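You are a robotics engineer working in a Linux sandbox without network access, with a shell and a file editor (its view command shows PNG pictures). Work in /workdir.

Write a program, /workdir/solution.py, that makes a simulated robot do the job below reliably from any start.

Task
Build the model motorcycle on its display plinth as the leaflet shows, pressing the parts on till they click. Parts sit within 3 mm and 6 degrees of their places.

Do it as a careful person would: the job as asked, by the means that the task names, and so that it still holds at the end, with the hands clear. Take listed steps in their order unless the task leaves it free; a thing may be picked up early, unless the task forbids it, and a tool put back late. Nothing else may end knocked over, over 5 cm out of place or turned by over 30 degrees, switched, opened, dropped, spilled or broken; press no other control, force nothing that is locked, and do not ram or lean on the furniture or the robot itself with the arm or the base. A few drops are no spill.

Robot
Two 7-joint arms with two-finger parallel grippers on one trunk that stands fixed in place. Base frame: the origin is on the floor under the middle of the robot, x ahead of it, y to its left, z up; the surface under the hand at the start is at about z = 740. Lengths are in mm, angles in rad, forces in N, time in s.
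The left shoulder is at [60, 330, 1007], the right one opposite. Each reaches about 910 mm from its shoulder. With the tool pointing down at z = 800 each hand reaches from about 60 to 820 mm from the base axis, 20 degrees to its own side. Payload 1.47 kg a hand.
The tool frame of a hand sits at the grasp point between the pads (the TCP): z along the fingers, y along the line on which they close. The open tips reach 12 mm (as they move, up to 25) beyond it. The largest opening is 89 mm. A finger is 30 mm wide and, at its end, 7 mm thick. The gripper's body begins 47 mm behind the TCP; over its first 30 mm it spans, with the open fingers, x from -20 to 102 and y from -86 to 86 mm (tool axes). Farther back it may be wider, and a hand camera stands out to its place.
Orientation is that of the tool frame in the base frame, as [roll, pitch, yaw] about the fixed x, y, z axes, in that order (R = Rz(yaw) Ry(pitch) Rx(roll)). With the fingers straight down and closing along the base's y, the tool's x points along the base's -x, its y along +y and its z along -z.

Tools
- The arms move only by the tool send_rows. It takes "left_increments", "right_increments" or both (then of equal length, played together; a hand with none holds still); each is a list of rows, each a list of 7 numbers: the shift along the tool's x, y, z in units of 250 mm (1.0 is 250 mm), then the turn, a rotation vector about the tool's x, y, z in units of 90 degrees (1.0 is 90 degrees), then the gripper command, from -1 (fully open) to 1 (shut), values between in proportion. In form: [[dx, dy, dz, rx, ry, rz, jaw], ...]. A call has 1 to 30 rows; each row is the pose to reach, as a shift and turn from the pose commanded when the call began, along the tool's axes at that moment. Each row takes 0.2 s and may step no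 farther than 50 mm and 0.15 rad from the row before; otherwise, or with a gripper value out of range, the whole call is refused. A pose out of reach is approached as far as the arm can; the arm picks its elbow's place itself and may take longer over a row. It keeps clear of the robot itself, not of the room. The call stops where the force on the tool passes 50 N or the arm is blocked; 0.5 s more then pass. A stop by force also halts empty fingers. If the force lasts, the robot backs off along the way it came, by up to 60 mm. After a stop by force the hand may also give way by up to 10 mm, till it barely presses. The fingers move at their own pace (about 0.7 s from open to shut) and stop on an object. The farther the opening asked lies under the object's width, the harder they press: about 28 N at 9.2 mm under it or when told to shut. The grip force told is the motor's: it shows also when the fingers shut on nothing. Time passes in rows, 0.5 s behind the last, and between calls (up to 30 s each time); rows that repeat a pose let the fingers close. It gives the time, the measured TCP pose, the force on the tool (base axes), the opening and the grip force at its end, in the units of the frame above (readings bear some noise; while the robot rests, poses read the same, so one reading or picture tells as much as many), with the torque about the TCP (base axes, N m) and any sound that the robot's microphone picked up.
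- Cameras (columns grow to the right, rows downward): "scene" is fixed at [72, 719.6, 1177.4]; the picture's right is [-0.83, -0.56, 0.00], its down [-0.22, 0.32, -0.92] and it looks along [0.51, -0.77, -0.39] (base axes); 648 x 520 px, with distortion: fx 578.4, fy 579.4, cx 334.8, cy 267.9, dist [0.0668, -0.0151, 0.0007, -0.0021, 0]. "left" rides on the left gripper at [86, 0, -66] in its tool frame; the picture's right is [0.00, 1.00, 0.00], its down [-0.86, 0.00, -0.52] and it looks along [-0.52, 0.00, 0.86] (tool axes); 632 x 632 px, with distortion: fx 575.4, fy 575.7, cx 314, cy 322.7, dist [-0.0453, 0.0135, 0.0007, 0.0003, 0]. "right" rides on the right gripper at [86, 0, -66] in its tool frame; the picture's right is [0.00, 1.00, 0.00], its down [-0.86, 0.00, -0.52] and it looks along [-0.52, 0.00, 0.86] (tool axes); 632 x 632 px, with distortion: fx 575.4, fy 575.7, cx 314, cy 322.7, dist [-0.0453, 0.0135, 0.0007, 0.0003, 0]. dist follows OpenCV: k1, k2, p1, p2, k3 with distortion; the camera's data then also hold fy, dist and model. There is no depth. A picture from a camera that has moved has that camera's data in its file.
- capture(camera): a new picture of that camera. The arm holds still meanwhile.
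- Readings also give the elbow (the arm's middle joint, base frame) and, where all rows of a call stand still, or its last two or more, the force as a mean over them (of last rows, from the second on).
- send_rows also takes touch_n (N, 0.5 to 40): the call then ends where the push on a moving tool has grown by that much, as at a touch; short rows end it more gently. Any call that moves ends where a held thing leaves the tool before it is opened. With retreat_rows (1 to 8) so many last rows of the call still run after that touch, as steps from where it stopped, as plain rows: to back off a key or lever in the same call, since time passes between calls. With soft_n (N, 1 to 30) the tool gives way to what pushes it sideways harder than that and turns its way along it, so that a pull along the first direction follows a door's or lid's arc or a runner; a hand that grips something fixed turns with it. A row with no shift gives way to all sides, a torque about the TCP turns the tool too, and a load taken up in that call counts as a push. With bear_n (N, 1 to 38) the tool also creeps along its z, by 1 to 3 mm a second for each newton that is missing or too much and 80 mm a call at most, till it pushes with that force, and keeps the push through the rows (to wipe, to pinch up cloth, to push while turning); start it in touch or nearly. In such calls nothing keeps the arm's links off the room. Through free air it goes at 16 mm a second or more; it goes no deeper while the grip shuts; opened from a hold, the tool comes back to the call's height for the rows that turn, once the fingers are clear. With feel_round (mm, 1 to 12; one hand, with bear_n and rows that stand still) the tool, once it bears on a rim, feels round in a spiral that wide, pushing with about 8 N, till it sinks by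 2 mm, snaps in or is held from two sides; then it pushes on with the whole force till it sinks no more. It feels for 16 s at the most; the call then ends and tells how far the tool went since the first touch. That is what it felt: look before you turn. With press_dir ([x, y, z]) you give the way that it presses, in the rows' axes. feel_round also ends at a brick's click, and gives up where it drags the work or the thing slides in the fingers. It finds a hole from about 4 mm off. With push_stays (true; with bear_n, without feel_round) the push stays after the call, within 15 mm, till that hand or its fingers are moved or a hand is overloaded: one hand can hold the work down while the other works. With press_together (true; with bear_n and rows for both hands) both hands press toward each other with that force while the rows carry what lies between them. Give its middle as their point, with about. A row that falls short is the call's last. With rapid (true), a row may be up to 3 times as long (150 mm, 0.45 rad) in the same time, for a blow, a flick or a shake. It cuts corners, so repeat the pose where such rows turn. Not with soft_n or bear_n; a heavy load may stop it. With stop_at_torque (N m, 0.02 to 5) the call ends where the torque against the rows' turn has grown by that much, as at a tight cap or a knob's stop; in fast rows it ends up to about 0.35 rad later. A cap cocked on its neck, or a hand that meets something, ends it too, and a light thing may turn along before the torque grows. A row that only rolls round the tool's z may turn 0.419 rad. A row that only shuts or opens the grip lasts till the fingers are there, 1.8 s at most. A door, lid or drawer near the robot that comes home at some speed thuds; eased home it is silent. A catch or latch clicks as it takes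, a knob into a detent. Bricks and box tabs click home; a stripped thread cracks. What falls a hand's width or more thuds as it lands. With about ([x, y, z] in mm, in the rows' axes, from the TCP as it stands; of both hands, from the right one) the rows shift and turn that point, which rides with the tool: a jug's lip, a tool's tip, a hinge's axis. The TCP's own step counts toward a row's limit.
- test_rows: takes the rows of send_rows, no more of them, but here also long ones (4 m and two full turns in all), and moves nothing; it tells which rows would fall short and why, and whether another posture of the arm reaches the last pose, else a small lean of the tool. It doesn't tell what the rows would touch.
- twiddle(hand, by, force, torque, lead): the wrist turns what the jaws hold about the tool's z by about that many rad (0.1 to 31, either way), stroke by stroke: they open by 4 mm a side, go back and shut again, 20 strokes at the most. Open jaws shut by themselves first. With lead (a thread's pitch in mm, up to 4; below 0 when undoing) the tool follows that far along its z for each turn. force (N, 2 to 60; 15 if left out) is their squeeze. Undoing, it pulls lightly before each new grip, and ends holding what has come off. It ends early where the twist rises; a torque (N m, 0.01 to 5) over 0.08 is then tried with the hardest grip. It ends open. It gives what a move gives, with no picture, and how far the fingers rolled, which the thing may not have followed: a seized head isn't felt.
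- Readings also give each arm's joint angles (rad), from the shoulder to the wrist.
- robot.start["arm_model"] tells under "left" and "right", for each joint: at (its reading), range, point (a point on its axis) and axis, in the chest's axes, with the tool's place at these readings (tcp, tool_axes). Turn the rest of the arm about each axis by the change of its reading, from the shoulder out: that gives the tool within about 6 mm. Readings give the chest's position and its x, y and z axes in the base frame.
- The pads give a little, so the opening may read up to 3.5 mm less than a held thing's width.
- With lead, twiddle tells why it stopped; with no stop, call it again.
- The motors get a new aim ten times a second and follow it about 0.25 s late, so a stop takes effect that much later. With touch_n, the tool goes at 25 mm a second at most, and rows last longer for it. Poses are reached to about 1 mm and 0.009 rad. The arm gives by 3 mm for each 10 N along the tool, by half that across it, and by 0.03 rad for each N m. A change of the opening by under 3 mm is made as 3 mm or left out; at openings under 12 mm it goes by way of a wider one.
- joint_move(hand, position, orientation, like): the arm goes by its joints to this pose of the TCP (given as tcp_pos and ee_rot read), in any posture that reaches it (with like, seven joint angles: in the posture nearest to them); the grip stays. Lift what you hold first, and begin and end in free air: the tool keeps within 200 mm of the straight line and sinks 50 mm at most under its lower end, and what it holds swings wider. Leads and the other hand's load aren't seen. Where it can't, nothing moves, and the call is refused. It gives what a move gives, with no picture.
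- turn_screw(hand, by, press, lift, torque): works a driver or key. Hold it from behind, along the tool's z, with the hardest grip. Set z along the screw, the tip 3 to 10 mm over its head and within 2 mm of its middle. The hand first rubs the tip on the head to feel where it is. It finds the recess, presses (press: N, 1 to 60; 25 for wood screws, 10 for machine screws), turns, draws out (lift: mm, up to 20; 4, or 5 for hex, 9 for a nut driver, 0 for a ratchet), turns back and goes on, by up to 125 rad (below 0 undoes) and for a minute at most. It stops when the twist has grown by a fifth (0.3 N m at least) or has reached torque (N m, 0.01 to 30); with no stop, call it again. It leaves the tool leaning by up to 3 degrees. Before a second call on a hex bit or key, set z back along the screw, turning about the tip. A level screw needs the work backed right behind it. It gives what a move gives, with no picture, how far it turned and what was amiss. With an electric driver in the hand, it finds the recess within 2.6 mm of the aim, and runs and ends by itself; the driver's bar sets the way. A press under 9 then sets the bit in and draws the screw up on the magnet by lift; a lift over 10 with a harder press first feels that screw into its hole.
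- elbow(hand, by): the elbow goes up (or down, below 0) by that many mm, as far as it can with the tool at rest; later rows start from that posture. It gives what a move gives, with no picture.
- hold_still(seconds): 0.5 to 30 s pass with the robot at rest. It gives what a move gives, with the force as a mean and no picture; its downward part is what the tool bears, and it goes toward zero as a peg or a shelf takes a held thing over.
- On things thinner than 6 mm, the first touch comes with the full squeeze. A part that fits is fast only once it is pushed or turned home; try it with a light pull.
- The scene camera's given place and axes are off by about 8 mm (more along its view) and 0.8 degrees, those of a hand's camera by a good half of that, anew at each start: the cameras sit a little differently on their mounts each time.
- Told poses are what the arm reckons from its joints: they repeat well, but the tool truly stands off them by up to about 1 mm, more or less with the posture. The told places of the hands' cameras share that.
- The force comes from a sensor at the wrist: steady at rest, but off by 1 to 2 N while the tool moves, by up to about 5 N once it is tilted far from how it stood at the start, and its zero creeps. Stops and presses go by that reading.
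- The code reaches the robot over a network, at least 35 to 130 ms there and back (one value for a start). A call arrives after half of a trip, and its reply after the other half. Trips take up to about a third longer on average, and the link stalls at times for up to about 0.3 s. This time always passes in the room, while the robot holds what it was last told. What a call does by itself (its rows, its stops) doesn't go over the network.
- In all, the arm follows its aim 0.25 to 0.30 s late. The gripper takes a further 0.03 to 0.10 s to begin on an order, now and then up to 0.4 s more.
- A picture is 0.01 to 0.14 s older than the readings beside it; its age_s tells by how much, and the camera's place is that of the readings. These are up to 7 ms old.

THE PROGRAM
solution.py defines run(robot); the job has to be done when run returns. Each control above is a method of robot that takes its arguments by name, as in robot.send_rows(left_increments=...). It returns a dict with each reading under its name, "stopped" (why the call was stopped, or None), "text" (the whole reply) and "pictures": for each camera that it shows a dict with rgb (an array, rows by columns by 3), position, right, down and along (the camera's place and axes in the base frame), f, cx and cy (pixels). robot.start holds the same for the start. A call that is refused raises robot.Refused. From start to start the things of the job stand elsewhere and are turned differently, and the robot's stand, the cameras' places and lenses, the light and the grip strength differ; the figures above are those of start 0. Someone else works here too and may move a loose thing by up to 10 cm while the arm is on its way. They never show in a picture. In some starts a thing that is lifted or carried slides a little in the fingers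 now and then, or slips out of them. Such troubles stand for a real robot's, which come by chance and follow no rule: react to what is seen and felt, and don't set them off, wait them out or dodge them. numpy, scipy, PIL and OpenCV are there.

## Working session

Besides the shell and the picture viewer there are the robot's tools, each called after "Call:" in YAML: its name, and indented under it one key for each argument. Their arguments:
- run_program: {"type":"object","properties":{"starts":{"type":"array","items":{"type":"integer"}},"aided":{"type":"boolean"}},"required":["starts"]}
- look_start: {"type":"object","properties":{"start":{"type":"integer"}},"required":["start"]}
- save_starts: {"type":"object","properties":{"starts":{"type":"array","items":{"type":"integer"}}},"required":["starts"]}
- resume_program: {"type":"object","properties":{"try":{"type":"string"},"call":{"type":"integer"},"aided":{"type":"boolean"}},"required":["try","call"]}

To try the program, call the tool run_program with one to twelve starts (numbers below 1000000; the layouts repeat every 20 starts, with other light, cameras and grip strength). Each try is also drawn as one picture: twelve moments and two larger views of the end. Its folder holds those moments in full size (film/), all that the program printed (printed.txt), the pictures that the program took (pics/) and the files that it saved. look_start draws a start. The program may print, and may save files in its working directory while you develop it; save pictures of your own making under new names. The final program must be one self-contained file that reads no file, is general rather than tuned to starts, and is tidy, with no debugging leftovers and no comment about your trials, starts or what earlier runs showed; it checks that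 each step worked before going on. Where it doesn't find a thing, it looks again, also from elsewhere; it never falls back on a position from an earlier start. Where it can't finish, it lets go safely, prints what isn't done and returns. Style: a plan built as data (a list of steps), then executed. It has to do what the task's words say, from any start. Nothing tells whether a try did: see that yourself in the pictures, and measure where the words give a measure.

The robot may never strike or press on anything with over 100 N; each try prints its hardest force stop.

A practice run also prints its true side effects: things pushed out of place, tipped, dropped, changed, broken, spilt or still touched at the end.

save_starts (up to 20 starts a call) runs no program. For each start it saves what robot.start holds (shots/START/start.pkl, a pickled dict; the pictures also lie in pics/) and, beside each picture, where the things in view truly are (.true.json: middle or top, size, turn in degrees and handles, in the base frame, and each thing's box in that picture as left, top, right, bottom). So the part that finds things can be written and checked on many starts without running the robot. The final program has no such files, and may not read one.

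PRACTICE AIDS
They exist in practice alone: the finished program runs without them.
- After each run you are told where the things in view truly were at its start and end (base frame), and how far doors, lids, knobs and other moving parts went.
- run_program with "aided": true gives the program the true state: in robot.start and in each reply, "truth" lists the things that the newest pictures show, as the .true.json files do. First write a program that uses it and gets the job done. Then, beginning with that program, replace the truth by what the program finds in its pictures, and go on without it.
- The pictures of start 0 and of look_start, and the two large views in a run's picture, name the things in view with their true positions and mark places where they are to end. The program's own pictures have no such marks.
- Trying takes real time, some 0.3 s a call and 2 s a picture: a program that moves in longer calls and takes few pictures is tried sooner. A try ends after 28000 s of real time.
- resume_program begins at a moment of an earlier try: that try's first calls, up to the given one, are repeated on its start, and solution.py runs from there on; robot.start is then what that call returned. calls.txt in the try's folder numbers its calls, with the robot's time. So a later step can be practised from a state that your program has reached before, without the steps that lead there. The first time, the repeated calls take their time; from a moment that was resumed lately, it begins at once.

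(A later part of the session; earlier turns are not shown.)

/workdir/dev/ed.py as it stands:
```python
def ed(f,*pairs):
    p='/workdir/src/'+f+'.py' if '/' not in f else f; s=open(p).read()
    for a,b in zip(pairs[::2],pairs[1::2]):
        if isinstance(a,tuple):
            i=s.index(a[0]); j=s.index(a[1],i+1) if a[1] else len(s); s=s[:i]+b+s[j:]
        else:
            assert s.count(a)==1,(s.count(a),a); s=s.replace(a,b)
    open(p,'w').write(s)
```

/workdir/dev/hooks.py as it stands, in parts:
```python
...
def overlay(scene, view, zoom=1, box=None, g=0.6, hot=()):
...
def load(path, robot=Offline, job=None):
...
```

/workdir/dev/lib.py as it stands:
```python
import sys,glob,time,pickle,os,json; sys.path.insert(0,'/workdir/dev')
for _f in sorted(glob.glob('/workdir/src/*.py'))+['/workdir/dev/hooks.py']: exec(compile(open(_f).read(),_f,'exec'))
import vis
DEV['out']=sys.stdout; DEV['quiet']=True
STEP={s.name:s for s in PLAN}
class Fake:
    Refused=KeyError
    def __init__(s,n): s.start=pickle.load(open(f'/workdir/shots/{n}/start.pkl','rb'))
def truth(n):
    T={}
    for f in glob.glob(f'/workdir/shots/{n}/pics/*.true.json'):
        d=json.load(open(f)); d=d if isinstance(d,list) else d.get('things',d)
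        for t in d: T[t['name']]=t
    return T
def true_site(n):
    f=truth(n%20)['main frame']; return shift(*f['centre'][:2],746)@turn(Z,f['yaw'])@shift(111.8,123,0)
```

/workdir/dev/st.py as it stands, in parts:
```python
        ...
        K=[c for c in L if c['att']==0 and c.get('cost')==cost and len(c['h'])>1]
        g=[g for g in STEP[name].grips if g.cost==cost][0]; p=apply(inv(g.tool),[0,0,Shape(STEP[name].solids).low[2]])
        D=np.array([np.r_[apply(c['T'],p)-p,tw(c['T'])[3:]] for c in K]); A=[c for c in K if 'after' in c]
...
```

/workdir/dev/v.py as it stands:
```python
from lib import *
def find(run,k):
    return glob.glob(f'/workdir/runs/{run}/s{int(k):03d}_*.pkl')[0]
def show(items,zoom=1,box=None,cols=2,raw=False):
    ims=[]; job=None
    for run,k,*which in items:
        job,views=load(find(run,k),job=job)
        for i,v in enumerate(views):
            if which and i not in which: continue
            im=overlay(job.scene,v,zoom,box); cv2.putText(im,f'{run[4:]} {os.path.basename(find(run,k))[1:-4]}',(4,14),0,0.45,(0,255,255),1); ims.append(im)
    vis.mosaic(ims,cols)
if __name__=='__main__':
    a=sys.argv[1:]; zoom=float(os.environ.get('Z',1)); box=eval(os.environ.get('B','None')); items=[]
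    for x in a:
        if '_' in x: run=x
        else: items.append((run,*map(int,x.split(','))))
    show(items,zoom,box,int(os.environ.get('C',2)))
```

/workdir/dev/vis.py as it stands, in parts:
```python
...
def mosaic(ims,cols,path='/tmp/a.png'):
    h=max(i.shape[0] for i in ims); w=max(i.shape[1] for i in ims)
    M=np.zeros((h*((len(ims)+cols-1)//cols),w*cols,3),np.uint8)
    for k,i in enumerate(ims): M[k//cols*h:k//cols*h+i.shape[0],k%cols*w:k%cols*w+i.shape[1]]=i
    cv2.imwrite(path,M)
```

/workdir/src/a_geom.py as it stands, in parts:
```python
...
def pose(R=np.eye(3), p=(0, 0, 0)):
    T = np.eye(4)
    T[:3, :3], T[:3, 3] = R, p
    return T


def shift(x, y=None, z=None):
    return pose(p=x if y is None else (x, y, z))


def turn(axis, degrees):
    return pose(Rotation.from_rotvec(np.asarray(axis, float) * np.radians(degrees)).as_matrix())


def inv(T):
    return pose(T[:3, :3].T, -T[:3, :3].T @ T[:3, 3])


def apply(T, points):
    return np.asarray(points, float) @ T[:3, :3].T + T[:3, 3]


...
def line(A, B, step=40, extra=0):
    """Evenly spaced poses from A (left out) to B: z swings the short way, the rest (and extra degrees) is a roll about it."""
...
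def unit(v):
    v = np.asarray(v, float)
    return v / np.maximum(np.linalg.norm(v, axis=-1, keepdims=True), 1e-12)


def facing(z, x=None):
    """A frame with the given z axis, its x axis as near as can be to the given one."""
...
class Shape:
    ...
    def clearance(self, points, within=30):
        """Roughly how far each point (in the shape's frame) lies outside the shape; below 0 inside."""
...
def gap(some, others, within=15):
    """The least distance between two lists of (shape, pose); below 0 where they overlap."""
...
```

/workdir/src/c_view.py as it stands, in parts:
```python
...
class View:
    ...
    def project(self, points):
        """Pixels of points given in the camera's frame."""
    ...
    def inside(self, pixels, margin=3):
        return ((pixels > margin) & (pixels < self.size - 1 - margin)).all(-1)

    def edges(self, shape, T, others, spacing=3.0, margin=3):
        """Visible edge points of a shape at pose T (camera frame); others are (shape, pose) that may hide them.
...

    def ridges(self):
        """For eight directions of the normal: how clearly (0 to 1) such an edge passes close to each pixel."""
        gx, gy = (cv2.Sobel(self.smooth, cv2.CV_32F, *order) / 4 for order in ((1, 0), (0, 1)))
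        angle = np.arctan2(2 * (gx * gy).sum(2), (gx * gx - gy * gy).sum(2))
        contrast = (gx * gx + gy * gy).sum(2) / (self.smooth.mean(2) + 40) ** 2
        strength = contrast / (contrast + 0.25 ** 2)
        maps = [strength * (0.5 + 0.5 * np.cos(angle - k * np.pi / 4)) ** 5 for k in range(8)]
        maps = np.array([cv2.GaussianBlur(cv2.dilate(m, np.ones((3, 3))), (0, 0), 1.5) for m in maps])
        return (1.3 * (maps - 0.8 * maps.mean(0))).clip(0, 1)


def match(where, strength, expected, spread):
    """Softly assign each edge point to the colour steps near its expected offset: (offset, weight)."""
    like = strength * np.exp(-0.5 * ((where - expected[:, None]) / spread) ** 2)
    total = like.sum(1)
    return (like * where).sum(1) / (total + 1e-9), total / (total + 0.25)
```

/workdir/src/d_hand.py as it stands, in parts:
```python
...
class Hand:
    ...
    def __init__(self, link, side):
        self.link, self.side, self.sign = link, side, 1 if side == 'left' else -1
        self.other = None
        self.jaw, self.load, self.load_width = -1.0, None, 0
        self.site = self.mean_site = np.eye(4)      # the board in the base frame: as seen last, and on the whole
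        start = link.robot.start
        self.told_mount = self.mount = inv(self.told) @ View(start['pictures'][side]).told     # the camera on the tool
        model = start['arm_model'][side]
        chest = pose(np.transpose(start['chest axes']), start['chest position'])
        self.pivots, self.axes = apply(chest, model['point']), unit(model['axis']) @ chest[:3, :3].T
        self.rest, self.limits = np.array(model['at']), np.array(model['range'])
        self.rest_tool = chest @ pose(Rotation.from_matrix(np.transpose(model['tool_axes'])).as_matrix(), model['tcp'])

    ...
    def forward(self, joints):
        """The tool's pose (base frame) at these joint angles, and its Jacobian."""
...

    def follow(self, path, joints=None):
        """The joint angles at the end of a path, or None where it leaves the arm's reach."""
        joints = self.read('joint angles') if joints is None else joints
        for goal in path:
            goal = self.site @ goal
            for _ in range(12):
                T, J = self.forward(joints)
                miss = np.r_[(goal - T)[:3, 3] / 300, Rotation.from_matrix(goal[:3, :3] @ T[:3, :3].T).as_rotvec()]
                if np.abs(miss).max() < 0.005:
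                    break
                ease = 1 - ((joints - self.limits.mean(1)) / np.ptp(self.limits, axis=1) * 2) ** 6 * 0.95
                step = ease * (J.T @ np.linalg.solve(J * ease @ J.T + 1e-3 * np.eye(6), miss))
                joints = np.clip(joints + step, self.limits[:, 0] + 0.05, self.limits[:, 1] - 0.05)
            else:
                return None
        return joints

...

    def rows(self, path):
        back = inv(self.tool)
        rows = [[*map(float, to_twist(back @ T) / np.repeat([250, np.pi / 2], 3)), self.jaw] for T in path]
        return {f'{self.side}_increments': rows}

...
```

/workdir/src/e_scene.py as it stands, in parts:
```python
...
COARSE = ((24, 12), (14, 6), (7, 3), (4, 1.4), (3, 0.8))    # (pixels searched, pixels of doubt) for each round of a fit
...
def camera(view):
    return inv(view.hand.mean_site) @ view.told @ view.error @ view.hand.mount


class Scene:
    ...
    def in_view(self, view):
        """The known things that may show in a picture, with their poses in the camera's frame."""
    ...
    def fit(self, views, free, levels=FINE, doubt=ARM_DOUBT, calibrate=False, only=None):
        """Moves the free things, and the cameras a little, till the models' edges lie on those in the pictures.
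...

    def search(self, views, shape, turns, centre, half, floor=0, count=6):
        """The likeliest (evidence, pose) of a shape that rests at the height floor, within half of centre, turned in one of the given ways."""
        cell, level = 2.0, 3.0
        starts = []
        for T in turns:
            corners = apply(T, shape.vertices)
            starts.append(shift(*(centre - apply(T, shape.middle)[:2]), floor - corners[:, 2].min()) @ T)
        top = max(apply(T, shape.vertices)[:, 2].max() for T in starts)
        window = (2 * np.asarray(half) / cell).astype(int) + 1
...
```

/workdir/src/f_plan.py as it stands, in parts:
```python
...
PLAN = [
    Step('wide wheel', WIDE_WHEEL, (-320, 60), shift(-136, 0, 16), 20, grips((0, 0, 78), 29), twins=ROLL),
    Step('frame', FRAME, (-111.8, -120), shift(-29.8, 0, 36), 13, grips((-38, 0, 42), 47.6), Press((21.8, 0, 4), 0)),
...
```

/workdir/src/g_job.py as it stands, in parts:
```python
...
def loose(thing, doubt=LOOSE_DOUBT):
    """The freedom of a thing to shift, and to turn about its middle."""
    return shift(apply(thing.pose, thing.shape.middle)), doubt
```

View /tmp/a.png

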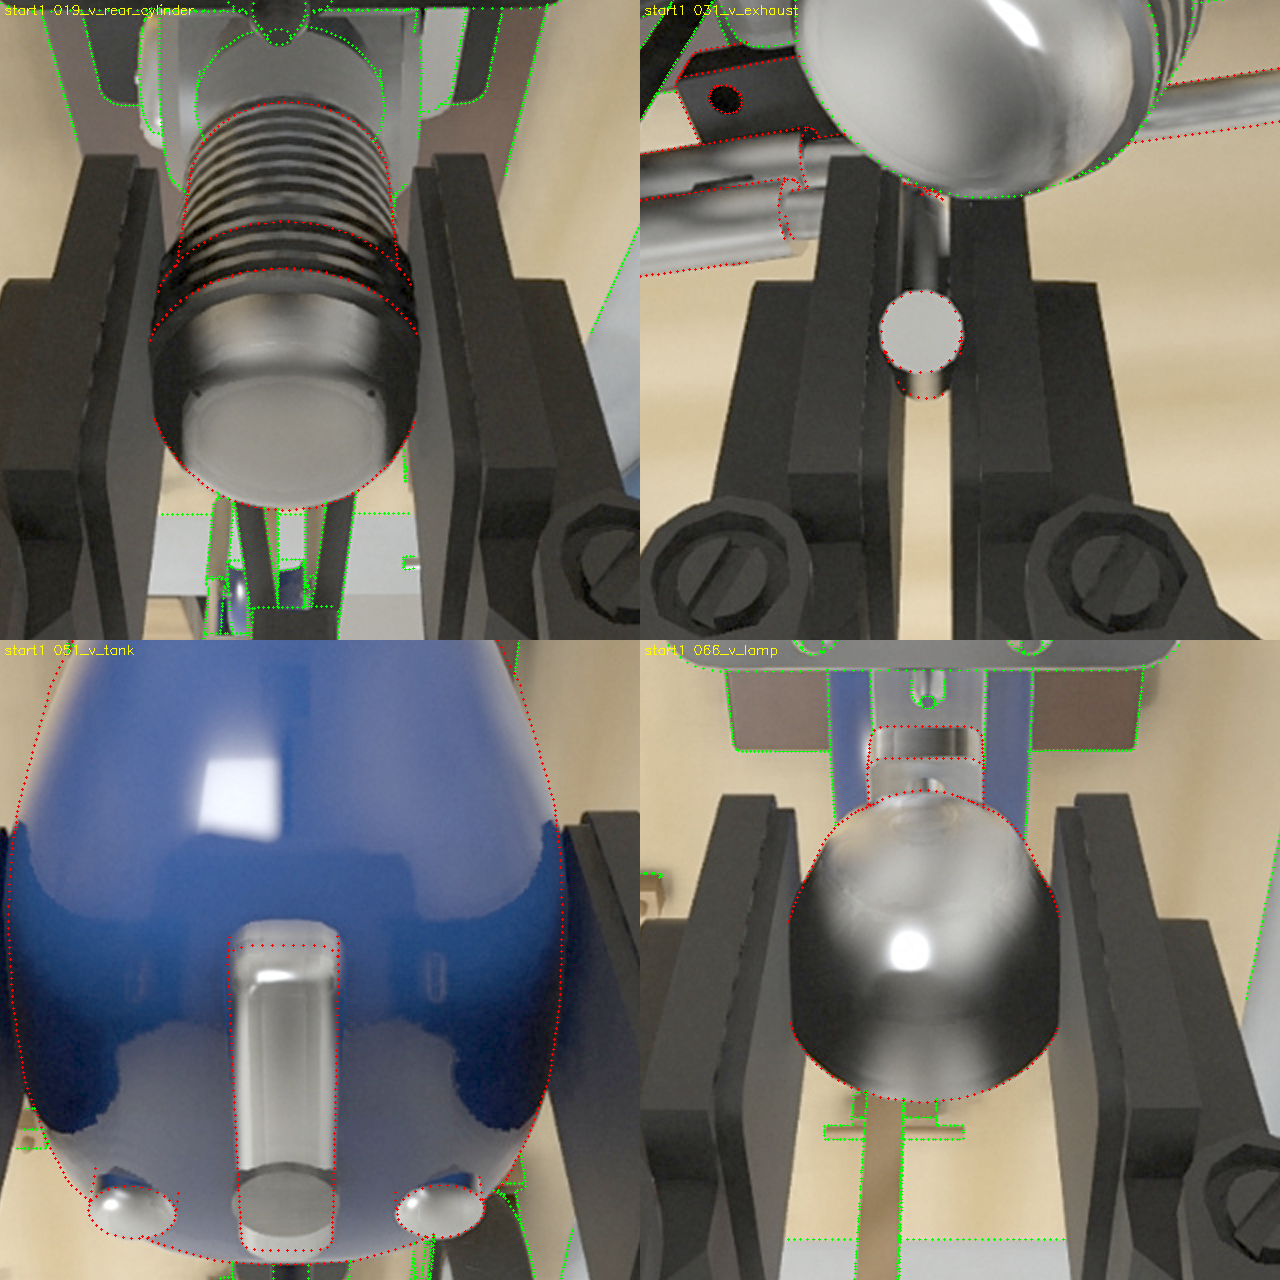

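```bash
cd /workdir/dev && sed -i 's/g=\[g for g in STEP\[name\].grips if g.cost==cost\]\[0\]/g=min(STEP[name].grips,key=lambda g:abs(g.cost-cost))/' st.py && python st.py 018 | tr -s ' ' | tail -n +4; cat >> v.py <<'EOF'
def crop(job,v,part,size=320,pad=1.15,lines=True):
    T=job.scene.in_view(v).get(part)
    if T is None: return None
    uv=v.project(apply(T,part.shape.vertices)); c=(uv.min(0)+uv.max(0))/2; r=np.ptp(uv,axis=0).max()/2*pad
    if not v.inside(c): return None
    box=(c[0]-r,c[1]-r,c[0]+r,c[1]+r)
    if lines: return overlay(job.scene,v,size/(2*r),box)
    th=job.scene.things; job.scene.things=[]; im=overlay(job.scene,v,size/(2*r),box); job.scene.things=th; return im
EOF
cat > t.py <<'EOF'
from v import *
print(truth(0)['finned cylinder'])
ims=[];job=None
for run,pat,n in (('018_start1','*v_rear_cylinder_laid','rear'),('018_start6','*v_rear_cylinder_laid','rear'),('018_start1','*v_exhaust_after','rear'),('018_start1','*v_front_cylinder_after','front'),('018_start1','*v_front_cylinder_after','rear'),('018_start1','*v_backbone_after','front'),('018_start11','*v_front_cylinder','front'),('018_start2','*v_front_cylinder','front')):
    job,(v,)=load(sorted(glob.glob(f'/workdir/runs/{run}/{pat}.pkl'))[0],job=job); ims.append(crop(job,v,job.parts[n+' cylinder'],lines=False))
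vis.mosaic([i for i in ims if i is not None],4)
EOF
python t.py
```

```text
engine c 17 n 1 miss0 poke0 inh [-0.5 -0.3 -0.3 -0.1 0.2 -0.2] max [0.5 0.3 0.3 0.1 0.2 0.2] sc 0.76 0.74 0.78 h1 [7.2 7.2 7.2] F 21
rear cylinder c 0 n 4 miss3 poke0 inh [-2.2 0.3 0.7 0.2 -3. -0. ] max [2.7 0.5 0.9 0.7 3.2 0.1] sc 0.65 0.74 0.85 h1 [10.9 11.9 12.2] F 8
front cylinde c 0 n 4 miss0 poke0 inh [-0. 0.2 -0.2 0. -0.7 0.1] max [0.9 0.7 0.6 0.6 1.5 0.4] sc 0.64 0.74 0.72 h1 [ 0.1 10.3 11.1] F 10
exhaust c 0 n 4 miss0 poke0 inh [ 1.4 -0.6 -1.7 0.8 -0.4 -0.6] max [1.8 1.1 1.9 0.9 0.6 0.9] sc 0.66 0.73 0.62 h1 [3.2 3.7 7.1] F 23
backbone c 0 n 3 miss1 poke0 inh [-0.2 0.2 0.1 0. -0.2 0.2] max [0.3 0.2 0.1 1.1 0.4 0.3] sc 0.81 0.76 0.81 h1 [0.5 3.6 3.6] F 25
backbone c 12 n 1 miss0 poke0 inh [ 0.1 0.1 0.5 0.6 -0.2 0.1] max [0.1 0.1 0.5 0.6 0.2 0.1] sc 0.86 0.84 0.84 h1 [2.7 2.7 2.7] F 23
fender c 0 n 3 miss0 poke0 inh [-0.5 0.3 -0.1 -0.1 -0.1 -0. ] max [0.7 0.6 0.2 0.1 0.1 0.2] sc 0.79 0.75 0.78 h1 [0.7 0.7 0.9] F 27
saddle c 0 n 3 miss0 poke1 inh [-0.6 0.2 0.1 -0.2 -0.4 0. ] max [0.7 0.6 0.1 0.3 0.4 0.2] sc 0.93 0.8 0.74 h1 [1.2 1.3 1.4] F 27
tank c 0 n 3 miss0 poke0 inh [ 0. 0.1 -0.6 -0.2 0.5 -0.4] max [1. 0.5 0.6 0.4 2.8 0.5] sc 0.66 0.5 0.82 h1 [1. 1.1 1.5] F 26
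narrow wheel c 0 n 3 miss0 poke0 inh [-0.3 0.2 -0.3 -0. -0.2 0.1] max [0.8 0.3 0.4 0.2 0.6 0.1] sc 0.89 0.76 0.81 h1 [-0.6 0.1 11.7] F 10
fork c 0 n 3 miss0 poke3 inh [-0.3 0.6 -0.3 -0.2 -0.2 -0.1] max [0.5 0.8 0.9 0.5 0.3 0.2] sc 0.71 0.65 0.77 h1 [-0.1 3. 4. ] F 30
lamp c 0 n 3 miss1 poke2 inh [-0. 0.4 -0.1 0.1 0.1 -0.4] max [0.7 0.6 1.7 0.3 0.5 0.5] sc 0.57 0.58 0.78 h1 [0.9 3.3 5.4] F 28
handlebar c 0 n 2 miss0 poke2 inh [ 0.3 0.6 0. 0.5 -0. -0.2] max [0.5 0.8 0.2 0.6 0.2 0.3] sc 0.72 0.74 0.68 h1 [0.6 0.9 1.2] F 40
right pannier c 0 n 2 miss0 poke0 inh [ 0.2 -0.1 -0.2 0.1 1.6 0. ] max [0.3 0.2 0.4 0.2 1.7 0. ] sc 0.78 0.7 0.71 h1 [-0.7 -0.4 -0. ] F 8
left pannier c 0 n 2 miss0 poke0 inh [ 0.6 0.1 -0.2 -0.1 1.7 0.1] max [0.6 0.7 0.2 0.2 1.8 0.2] sc 0.74 0.69 0.71 h1 [-1. -0.6 -0.1] F 9
pillion pad c 0 n 2 miss0 poke0 inh [ 0. -0. -0.6 0. -0.3 0.1] max [0.5 0.3 1.2 0.1 0.5 0.2] sc 0.92 0.77 0.84 h1 [0.6 0.7 0.7] F 9
{'name': 'finned cylinder', 'centre': [505.0, -199.0, 765.0], 'size': [27.0, 27.0, 39.0], 'yaw': -84.0, 'tilt': 0, 'foot_top_z': [746.0, 785.0]}
```

View /tmp/a.png

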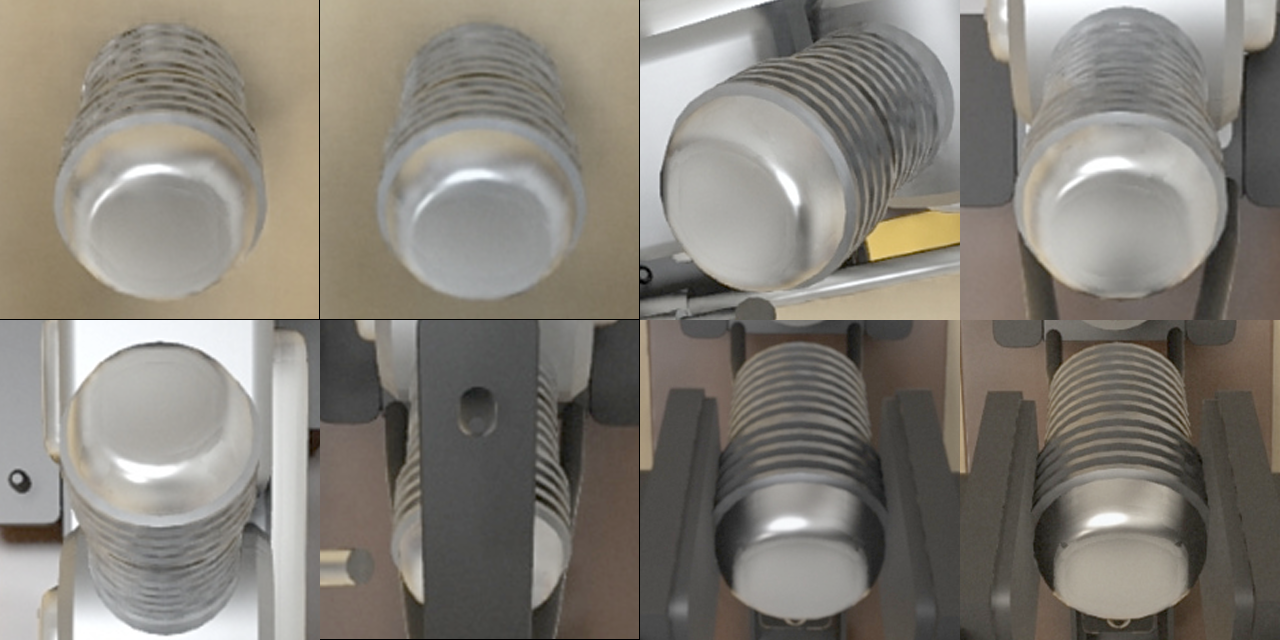

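```bash
cd /workdir/dev && cat fit.py | cut -c1-240 | head -60; grep -av "saved" ../runs/018_start11/log.txt | grep -a -A22 "##### backbone 0" | cut -c1-130; grep -a "inhand" ../runs/018_start*/log.txt | awk '{gsub(/[][]/," "); if ($4*$4+$6*$6>2.5 || $8*$8>3) print}' | cut -c9-130
```

```text
import sys,re,json,os,time;sys.path.insert(0,'/workdir/dev')
import scipy.sparse as sp
exec(open('/workdir/src/a_geom.py').read()); exec(open('/workdir/src/c_view.py').read())
import vis
NUM=re.compile(r'\$(-?\d+\.\d+t?)')
class Models:
    """same literal within one statement = one parameter"""
    def __init__(s,path='/workdir/dev/models.txt'):
        s.path=path; s.text=open(path).read(); s.x=[]; s.own=[]
        parts=re.split(r'(?m)^(?=\S)',s.text); s.code=''; s.tmpl=''
        for st in parts:
            seen={}
            def sub(m):
                if m.group(1) not in seen or m.group(1)[-1]!='t': seen[m.group(1)]=len(s.x); s.x.append(float(m.group(1).rstrip('t'))); s.own.append(m.group(1)[-1]=='t')
                return '__p[%d]'%seen[m.group(1)]
            s.code+=NUM.sub(sub,st)
        s.x=np.array(s.x); s.x0=s.x.copy(); s.cc=compile(s.code,'m','exec')
    def build(s,x=None):
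        g=dict(globals()); g['__p']=s.x if x is None else x; exec(s.cc,g); return g['M']
    def jac(s):
        M=s.build(); V={k:np.vstack([p for _,p in v]) for k,v in M.items()}; D={k:[] for k in M}
        for i in range(len(s.x)):
            x=s.x.copy(); x[i]+=1e-3
            for k,v in s.build(x).items():
                d=(np.vstack([p for _,p in v])-V[k])/1e-3
                if np.abs(d).max()>1e-6: D[k].append((i,d))
        return {k:(np.array([i for i,_ in v],int),np.stack([d for _,d in v],-1)) for k,v in D.items() if v}
    def save(s,path=None):
        open(path or s.path,'w').write(re.sub(r'__p\[(\d+)\]',lambda m:('$%.4ft'%(round(s.x[int(m.group(1))],2)+int(m.group(1))%49*1e-4) if s.own[int(m.group(1))] else '$%.2f'%s.x[int(m.group(1))]),s.code))
def toview(p):
    d=dict(p.d); d['rgb']=p.img[...,::-1]; v=View(d); v.hand=p.hand; v.tag=p.tag; return v
CAMT=pose(np.array([[0,1,0],[-0.8552,0,-0.5183],[-0.5183,0,0.8552]]).T,(86,0,-66))
def fingermask(uv): return (uv[:,1]>410)&((uv[:,0]<135)|(uv[:,0]>510))
def draw(v,C,items,zoom=1,box=None,g=0.6,only=None):
    rel=[(sh,inv(C)@T) for sh,T in items]
    im=((v.rgb[...,::-1]/255.)**g*255).astype(np.uint8)
    x0,y0,x1,y1=box or (0,0,*v.size)
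    A=np.array([[zoom,0,(0.5-x0)*zoom-0.5],[0,zoom,(0.5-y0)*zoom-0.5]])
    im=cv2.warpAffine(im,A,(int((x1-x0)*zoom),int((y1-y0)*zoom)),flags=cv2.INTER_CUBIC)
    for k,(sh,T) in enumerate(rel):
        if only is not None and k not in only: continue
        _,uv,_,_=v.edges(sh,T,rel,max(1.5,4/zoom))
        for u in uv@A[:,:2].T+A[:,2]: cv2.circle(im,(int(round(u[0])),int(round(u[1]))),0 if zoom<1.4 else 1,(0,255,0) if k%2 else (0,0,255),-1)
    return im
156 210s ##### backbone 0
159 216s laid right cost 0.0 [ 0.01  0.55 -0.01  0.   -0.01  0.  ] 0.81
162 221s grasped 14.0 14 27.9 [-0.   -0.21 -0.13 -0.55 -0.05 -0.02]
165 225s inhand [-0.09 -0.08 -0.06  0.24 -0.43  0.26] 0.76 plinth [-0.06 -0.35 -0.09] 0.9
165 225s at [ 0.09  0.02 34.89 -0.22 -0.11 -0.76]
167 226s inhand [ 0.03 -0.02 -0.13 -0.17  0.04 -0.04] 0.76 plinth [-0.51 -0.56 -0.01] 0.89
167 226s at [ 1.03  0.71 16.52  0.5  -0.27  0.02]
168 228s height [ 0.33 -0.2   8.25 -0.01 -0.16 -0.09] [0. 0. 0.]
169 229s height [ 0.23 -0.39  3.65 -0.13 -0.16 -0.15] [ 0.3 -0.   0.2]
169 229s    push 9 [ 0.3 -0.   0.2] 0.0
170 230s    push 9 [ 1.65 -2.72  7.01] -0.1
170 230s height [ 0.18 -0.2   3.76  0.1  -0.1  -0.09] [ 1.65 -2.72  7.01]
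170 230s height [ 0.18 -0.2   3.76  0.1  -0.1  -0.09] [ 1.65 -2.72  7.01]
171 231s TROUBLE the backbone missed its pegs
171 231s ##### backbone 1
173 232s inhand [0.01 0.04 0.05 0.3  0.01 0.14] 0.76 plinth [-0.32 -0.44 -0.06] 0.9
173 232s at [-0.43 -0.89 35.41 -0.73  0.15 -0.17]
175 234s inhand [-0.03 -0.05  0.01 -0.2   0.01 -0.02] 0.77 plinth [-0.04 -0.59 -0.01] 0.89
175 234s at [ 0.05  0.73 16.12  0.41 -0.24 -0.27]
176 235s height [-0.01 -0.43  7.55 -0.11 -0.07  0.19] [0. 0. 0.]
177 236s height [ 0.2  -0.3   4.35  0.01 -0.07  0.07] [-0.11 -0.3   0.6 ]
177 236s    push 9 [-0.11 -0.3   0.6 ] 0.0
178 237s    push 9 [-1.89  0.93  0.3 ] 3.0
018_start1/log.txt:93 126s inhand   0.06  0.19  0.95 -0.09 -2.68 -0.02  0.79 plinth   0.2  -0.05  0.04  0.89
018_start1/log.txt:138 180s inhand   1.46  0.08 -0.74  0.88 -0.32 -0.21  0.84 plinth   0.35 -0.   -0.06  0.91
018_start11/log.txt:238 317s inhand   0.5   0.06  0.52 -0.18 -2.14 -0.18  0.5 plinth  -0.43  0.05 -0.09  0.9
018_start2/log.txt:56 88s inhand  -1.7  -0.02  0.23  0.19  3.1  -0.14  0.82 plinth   0.7  -0.66 -0.    0.88
018_start2/log.txt:100 138s inhand   0.24 -0.04  0.86 -0.03 -2.87  0.01  0.8 plinth  -0.14 -0.45 -0.31  0.8
018_start6/log.txt:114 163s inhand  -0.21  0.69  0.18  0.65 -1.76 -0.1   0.76 plinth  -0.18 -0.07 -0.04  0.89
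018_start8/log.txt:55 82s inhand   4.3  -0.06 16.54 -0.79 -1.16  0.05  0.44 plinth  -2.05  1.75  0.22  0.38
```

```bash
cd /workdir/dev && cp -r ../src /tmp/src_018 && cat > e.py <<'EOF'
from ed import ed
ed('d_hand',
('''    def follow(''','''    def rows('''),'''    def follow(self, path, joints):
        """The joint angles at the end of a path, or None where it leaves the arm's reach. The last joint is taken to be endless."""
        for goal in path:
            goal = self.site @ goal
            for _ in range(12):
                T, J = self.forward(joints)
                miss = np.r_[(goal - T)[:3, 3] / 300, Rotation.from_matrix(goal[:3, :3] @ T[:3, :3].T).as_rotvec()]
                if np.abs(miss).max() < 0.005:
                    break
                ease = 1 - ((joints - self.limits.mean(1)) / np.ptp(self.limits, axis=1) * 2) ** 6 * 0.95
                step = ease * (J.T @ np.linalg.solve(J * ease @ J.T + 1e-3 * np.eye(6), miss))
                joints = np.clip(joints + step, self.limits[:, 0] + 0.05, self.limits[:, 1] - 0.05)
            else:
                return None
        return joints

    def strain(self, T, spare=10):
        """How awkward it is for the wrist to be at T; inf unless the arm gets there and back with some to spare."""
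        T = shift(spare * unit((T[:3, 3] - self.shoulder) * [1, 1, 0])) @ T
        beyond = [T, T @ shift(0, 0, -40 - 3 * spare), shift(0, 0, 45 + 5 * spare) @ T]
        joints = self.follow(line(inv(self.site) @ self.rest_tool, T, 60)[::2] + beyond, self.rest)
        roll = np.inf if joints is None else np.arccos(np.cos(joints[6]))
        return 100 * max(0, roll - 1.6) if roll < np.pi - 0.02 * spare else np.inf

    def reaches(self, T, spare=10):
        return self.strain(T, spare) < np.inf

    def can_go(self, path):
        """Asks the robot whether the arm would get along a path."""
        rows = self.rows(path[::-1 - len(path) // 30][::-1])
        with suppress(self.link.robot.Refused):
            return 'fall short' not in self.link.robot.test_rows(**rows)['text']
        return False

''','''np.array(model['range'])''','''np.array([*model['range'][:6], (-99, 99)])''')

ed('c_view',('''    def ridges(''','''        gx, gy'''),'''    def ridges(self, slack):
        """For eight directions of the normal: how clearly (0 to 1) such an edge passes within slack pixels of each pixel."""
''','''        maps = np.array([cv2.GaussianBlur(cv2.dilate(m, np.ones((3, 3))), (0, 0), 1.5) for m in maps])
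''','''        disc = cv2.getStructuringElement(cv2.MORPH_ELLIPSE, (2 * round(slack) + 1,) * 2)
        maps = np.array([cv2.GaussianBlur(cv2.dilate(m, disc), (0, 0), 1 + slack / 2) for m in maps])
''')

ed('e_scene',('''    def search(''',None),'''    def search(self, views, shape, starts, half, cell, count=6, frame=np.eye(4)):
        """The likeliest poses of a shape that isn't known yet: one of the starts, shifted by up to half along the frame's axes.

        The edges in each picture are drawn out through a grid of cells, through which the shape's own edges are then slid."""
        hull = shape.vertices[ConvexHull(shape.vertices).vertices]
        corners = np.vstack([(apply(T, hull).min(0), apply(T, hull).max(0)) for T in starts])
        steps = np.round(np.divide(half, cell)).astype(int)
        origin, window = corners.min(0) - steps * cell, 2 * steps + 1
        counts = (np.ptp(corners, axis=0) / cell).astype(int) + window + 1
        layer = origin + np.moveaxis(np.indices([*counts[:2], 1]), 0, -1)[:, :, 0] * cell
        volumes = []
        for view in views:
            back = inv(camera(view)) @ frame
            scale = view.f[0] / max(80, apply(back, corners.mean(0))[2])
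            maps = np.round(100 * self.unexplained(view, 0.5 * cell * scale)).astype(np.int8)
            maps[:, 0, 0] = 0
            volume = np.zeros((8, counts[2], *counts[:2]), np.int8)
            for k in range(counts[2]):
                pixels = view.project(apply(back, layer + k * cell * Z))
                u, v = np.moveaxis(np.where(view.inside(pixels)[..., None], pixels + 0.5, 0).astype(int), -1, 0)
                volume[:, k] = maps[:, v, u]
            volume = np.lib.stride_tricks.sliding_window_view(volume, np.roll(window, 1), (1, 2, 3))
            volumes.append((view, back, np.clip(shape.radius * scale / 8, 4, 20), volume))
        found = []
        for T in starts:
            total = np.zeros(np.roll(window, 1), np.float32)
            for view, back, spacing, volume in volumes:
                pick, _, normal, _ = view.edges(shape, back @ T, [(shape, back @ T)], spacing, -400)
                i, j, k = np.round((apply(T, shape.points[pick]) - origin) / cell - steps).astype(int).T
                total += volume[direction(normal), k, i, j].sum(0, dtype=np.int32) * spacing
            k, i, j = np.unravel_index(total.argmax(), total.shape)
            found.append((total.max(), shift(((i, j, k) - steps) * cell) @ T))
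        chosen = []
        for _, T in sorted(found, key=lambda entry: -entry[0])[:40 * count]:
            if len(chosen) < count and all(shape.clearance(apply(inv(U) @ T, hull)).max() > 1.2 * cell for U in chosen):
                chosen.append(T)
        return chosen

    def unexplained(self, view, slack):
        """The picture's edges as evidence for or against a thing that isn't known yet: none on the edges of known things, little on their faces."""
        weight = np.ones(view.size[::-1], np.float32)
        shown = self.in_view(view)
        covers, maps = self.covers(view, shown), view.ridges(slack) - 0.2
        for k, (shape, T) in enumerate(covers):
            if shape not in (self.board.shape, self.plinth.shape):
                for corners in shape.corners:
                    rim = cv2.convexHull(view.project(apply(T, corners)).astype(np.int32))
                    cv2.fillConvexPoly(weight, rim, 0.4 if k < len(shown) else 0)
        known = np.zeros(maps.shape, np.uint8)
        for shape, T in covers:
            _, pixels, normal, _ = view.edges(shape, T, covers, 2)
            for near in (-1, 0, 1):
                known[(direction(normal) + near) % 8, *pixels.astype(int).T[::-1]] = 1
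        disc = np.ones((2 * round(slack) + 7,) * 2, np.uint8)
        return maps * weight * [1 - cv2.dilate(mask, disc) for mask in known]

    def heights(self, margin):
        """A map of the highest thing within the margin, in cells of 4 mm, from -800 to 800 mm."""
        grid = np.zeros((400, 400), np.float32)
        grid[:, 232:] = 90
        grid[95:305] = np.maximum(grid[95:305], np.clip((np.arange(400) * 4 - 800 - 130) * 336 / 180, 0, 330))
        for thing in self.things[1:]:
            if thing.known and not thing.hand:
                points = apply(thing.place, thing.shape.cloud)
                np.maximum.at(grid, tuple(np.clip(points[:, :2] / 4 + 200, 0, 399).astype(int).T), points[:, 2])
        return cv2.dilate(grid, cv2.getStructuringElement(cv2.MORPH_ELLIPSE, (2 * int(margin / 4) + 1,) * 2))

    def lifts(self, bodies, poses, margin=14, lowest=0):
        """By how much the bodies, carried to each of the poses, have to be raised to just pass over everything."""
        cloud = np.vstack([apply(T, shape.cloud[::3]) for shape, T in bodies])
        points = np.array([apply(T, cloud) for T in poses])
        i, j = np.moveaxis(np.clip(points[..., :2] / 4 + 200, 0, 399).astype(int), -1, 0)
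        return (self.heights(margin)[i, j].clip(lowest) - points[..., 2]).max(1)

    def obstacles(self, but=None):
        things = [thing for thing in self.things[1:] if thing.shown and thing is not but and not thing.hand]
        return [(thing.shape, thing.place) for thing in things] + [(self.leaflet, np.eye(4))]


''')
ed('c_view','''def match(where''','''def direction(normal):
    return np.round(np.arctan2(normal[:, 1], normal[:, 0]) * 8 / np.pi).astype(int) % 8


def match(where''')
ed('e_scene',"known[(direction(normal) + near) % 8, *pixels.astype(int).T[::-1]] = 1","known[(direction(normal) + near) % 8, pixels[:, 1].astype(int), pixels[:, 0].astype(int)] = 1")
EOF
python e.py; python --version; cat > t.py <<'EOF'
from v import *
def resting(thing,spot):
    rests=[np.eye(4)]+thing.shape.rests(thing.twins)
    return [turn(Z,a)@T for T in rests for a in np.arange(0,360,min(12,500/thing.shape.radius))]
def anyhow(thing,step=14):
    n=int(41253/step**2); k=np.arange(n); z=1-2*(k+.5)/n; ups=[]
    for up in np.c_[np.sqrt(1-z*z)*np.cos(2.4*k),np.sqrt(1-z*z)*np.sin(2.4*k),z]:
        if not ups or (np.array([t[:3,:3]@up for t in thing.twins])@np.transpose(ups)).max()<np.cos(np.radians(0.7*step)): ups.append(up)
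    return [turn(Z,a)@inv(facing(up)) for up in ups for a in np.arange(0,360,step)]
def rec(job,views,thing,spot,half,full):
    sc=job.scene; sh=thing.shape; thing.known=False; t=time.time()
    turns=anyhow(thing) if full else resting(thing,spot); up=full/2
    starts=[shift(*(spot-apply(T,sh.middle)[:2]),up-2-apply(T,sh.vertices)[:,2].min())@T for T in turns]
    cell=max(3,sh.radius/12) if full else np.clip(sh.radius/25,2,4)
    found=sc.search(views,sh,starts,(half,half,up),cell,24 if full else 6); t1=time.time()-t
    maps=[sc.unexplained(v,1) for v in views]; thing.known=True; out=[]
    for T in found:
        thing.pose=T; sc.fit(views,{thing:loose(thing,(6,6,6,.15,.15,.15))},COARSE,doubt=np.zeros(6),only=[thing]); ev=[]
        for v,m in zip(views,maps):
            C=inv(camera(v))@thing.pose; _,px,nr,_=v.edges(sh,C,[(sh,C)]); ev+=list(m[direction(nr),px[:,1].astype(int),px[:,0].astype(int)])
        out.append((sum(ev)/(len(ev)+20),thing.score,thing.seen,len(ev),gap([(sh,thing.pose)],sc.obstacles(thing)+sc.floors),thing.middle,thing.pose[2,:3],len(out)))
    out.sort(key=lambda o:-o[0]); print(thing.name,'full' if full else 'rest',len(turns),round(t1),round(time.time()-t))
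    for o in out[:2]: print('    ev %.2f sc %.2f seen %d/%d gap %.1f'%o[:5],*o[5:])
    thing.known=False
if __name__=='__main__':
  for run,pat,name,spot in [('018_start0',0,'rear cylinder',(185,-110)),('018_start0',1,'rear cylinder',(100,-100)),('018_start2',0,'fork',(330,-13)),('018_start6',0,'wide wheel',(-320,60)),('018_start6',0,'narrow wheel',(-320,60)),('018_start6',2,'engine',(95,-120)),('018_start8',0,'backbone',(338,-85)),('018_start8',3,'frame',(0,-100)),('018_start11',0,'lamp',(130,-30))][int(sys.argv[1])::2]:
    job,views=load(sorted(glob.glob(f'/workdir/runs/{run}/*locate*'))[pat]); print(run,len(views))
    for full in (0,60): rec(job,views,job.parts[name],np.array(spot),140,full)
EOF
(python t.py 0 > /tmp/m1.txt 2>&1 & python t.py 1 > /tmp/m2.txt 2>&1; wait); cat /tmp/m1.txt /tmp/m2.txt
```

```text
Python 3.13.15
018_start0 3
rear cylinder rest 120 1 1
    ev 0.00 sc 0.75 seen 231/402 gap -1.2 [ 185.46 -171.87   19.21] [0.03 0.02 1.  ] 2
    ev 0.00 sc 0.75 seen 209/400 gap -0.7 [ 185.35 -172.     19.6 ] [ 0.01 -0.01  1.  ] 3
rear cylinder full 468 8 9
    ev 0.01 sc 0.63 seen 148/410 gap -17.7 [ 122.74 -112.74   17.13] [-0.29 -0.23 -0.93] 19
    ev 0.01 sc 0.66 seen 142/410 gap -17.7 [ 122.81 -112.83   16.91] [-0.36 -0.08 -0.93] 13
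018_start2 3
fork rest 570 3 4
    ev 0.19 sc 0.78 seen 1357/1606 gap 0.0 [345.23 -32.39  21.62] [-0.1   0.99 -0.06] 2
    ev 0.19 sc 0.78 seen 1352/1607 gap 0.0 [345.23 -32.4   21.63] [-0.1   0.99 -0.06] 1
fork full 5460 33 35
    ev 0.19 sc 0.78 seen 1352/1600 gap 0.1 [345.23 -32.4   21.63] [-0.1   0.99 -0.06] 21
    ev 0.19 sc 0.78 seen 1356/1600 gap 0.1 [345.24 -32.39  21.66] [-0.1   0.99 -0.06] 5
018_start6 3
narrow wheel rest 117 1 1
    ev 0.31 sc 0.62 seen 516/603 gap 5.4 [-393.98   82.25   59.01] [ 0.3  -0.02  0.95] 1
    ev 0.30 sc 0.63 seen 515/603 gap 5.3 [-394.     82.17   58.96] [ 0.26 -0.02  0.97] 3
narrow wheel full 208 1 2
    ev 0.31 sc 0.63 seen 516/602 gap 5.3 [-393.98   82.19   59.02] [ 0.13 -0.02  0.99] 2
    ev 0.30 sc 0.63 seen 515/603 gap 5.3 [-394.02   82.     58.96] [ 0.08 -0.02  1.  ] 7
018_start8 3
backbone rest 744 3 3
    ev 0.19 sc 0.78 seen 982/1230 gap 0.2 [398.91 -64.32   7.21] [ 0.  1. -0.] 0
    ev 0.19 sc 0.78 seen 982/1231 gap 0.2 [398.91 -64.32   7.2 ] [ 0.  1. -0.] 1
backbone full 5460 19 21
    ev 0.19 sc 0.78 seen 981/1230 gap 0.2 [398.91 -64.32   7.2 ] [ 0.  1. -0.] 0
    ev 0.19 sc 0.78 seen 977/1231 gap 0.2 [398.93 -64.32   7.26] [0. 1. 0.] 2
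018_start11 3
lamp rest 870 2 3
    ev 0.01 sc 0.50 seen 178/265 gap -1.9 [ 207.45 -142.21   11.6 ] [-0.98  0.12  0.12] 0
    ev 0.01 sc 0.55 seen 184/267 gap -0.8 [ 206.7  -141.67   12.95] [-0.98  0.18  0.03] 1
lamp full 5460 62 63
    ev 0.02 sc 0.59 seen 170/258 gap -0.1 [ 206.26 -142.89   13.77] [-0.99 -0.15 -0.04] 8
    ev 0.01 sc 0.55 seen 177/259 gap 2.2 [ 204.48 -141.46   15.63] [-1.   -0.08  0.04] 0
018_start0 3
rear cylinder rest 120 1 1
    ev 0.01 sc 0.64 seen 353/458 gap -2.9 [ 185.45 -172.8    19.31] [-0.07 -0.01 -1.  ] 3
    ev 0.01 sc 0.63 seen 353/458 gap -3.0 [ 185.53 -172.91   19.46] [-0.05  0.05 -1.  ] 0
rear cylinder full 468 9 10
    ev 0.01 sc 0.55 seen 145/454 gap -11.5 [-20.45  -7.65  74.31] [-0.71  0.69  0.13] 16
    ev 0.01 sc 0.55 seen 153/455 gap -10.6 [-21.89  -7.3   74.18] [-0.58 -0.79  0.2 ] 13
018_start6 3
wide wheel rest 120 1 1
    ev 0.45 sc 0.89 seen 524/607 gap -0.3 [-393.15   83.99   53.25] [-0.45 -0.    0.89] 5
    ev 0.45 sc 0.90 seen 518/610 gap -0.4 [-393.15   84.     53.23] [ 0.02 -0.    1.  ] 2
wide wheel full 208 1 2
    ev 0.45 sc 0.90 seen 521/610 gap -0.4 [-393.15   84.     53.23] [ 0.11 -0.    0.99] 0
    ev 0.45 sc 0.90 seen 521/610 gap -0.4 [-393.15   84.     53.23] [ 0.12 -0.    0.99] 4
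018_start6 3
engine rest 546 3 3
    ev 0.18 sc 0.78 seen 964/1131 gap -3.0 [  30.57 -119.64   23.5 ] [ 0. -0.  1.] 0
    ev 0.18 sc 0.78 seen 963/1131 gap -3.0 [  30.57 -119.64   23.51] [ 0. -0.  1.] 1
engine full 5460 37 39
    ev 0.18 sc 0.78 seen 962/1128 gap -3.0 [  30.58 -119.64   23.51] [ 0.01 -0.    1.  ] 20
    ev 0.18 sc 0.78 seen 964/1130 gap -3.0 [  30.58 -119.65   23.48] [ 0. -0.  1.] 8
018_start8 3
frame rest 616 4 5
    ev 0.00 sc 0.39 seen 746/1331 gap -7.9 [113.83 -17.41  36.17] [ 0.02 -0.48 -0.88] 5
    ev 0.00 sc 0.39 seen 755/1290 gap -8.0 [106.62  -4.28  29.69] [ 0.1  -0.47 -0.88] 3
frame full 5460 39 41
    ev 0.15 sc 0.81 seen 2219/2837 gap 0.4 [ 36.27 -76.13  60.8 ] [-0.02  0.34  0.94] 2
    ev 0.15 sc 0.81 seen 2224/2838 gap 0.4 [ 36.27 -76.13  60.8 ] [-0.02  0.34  0.94] 0
```

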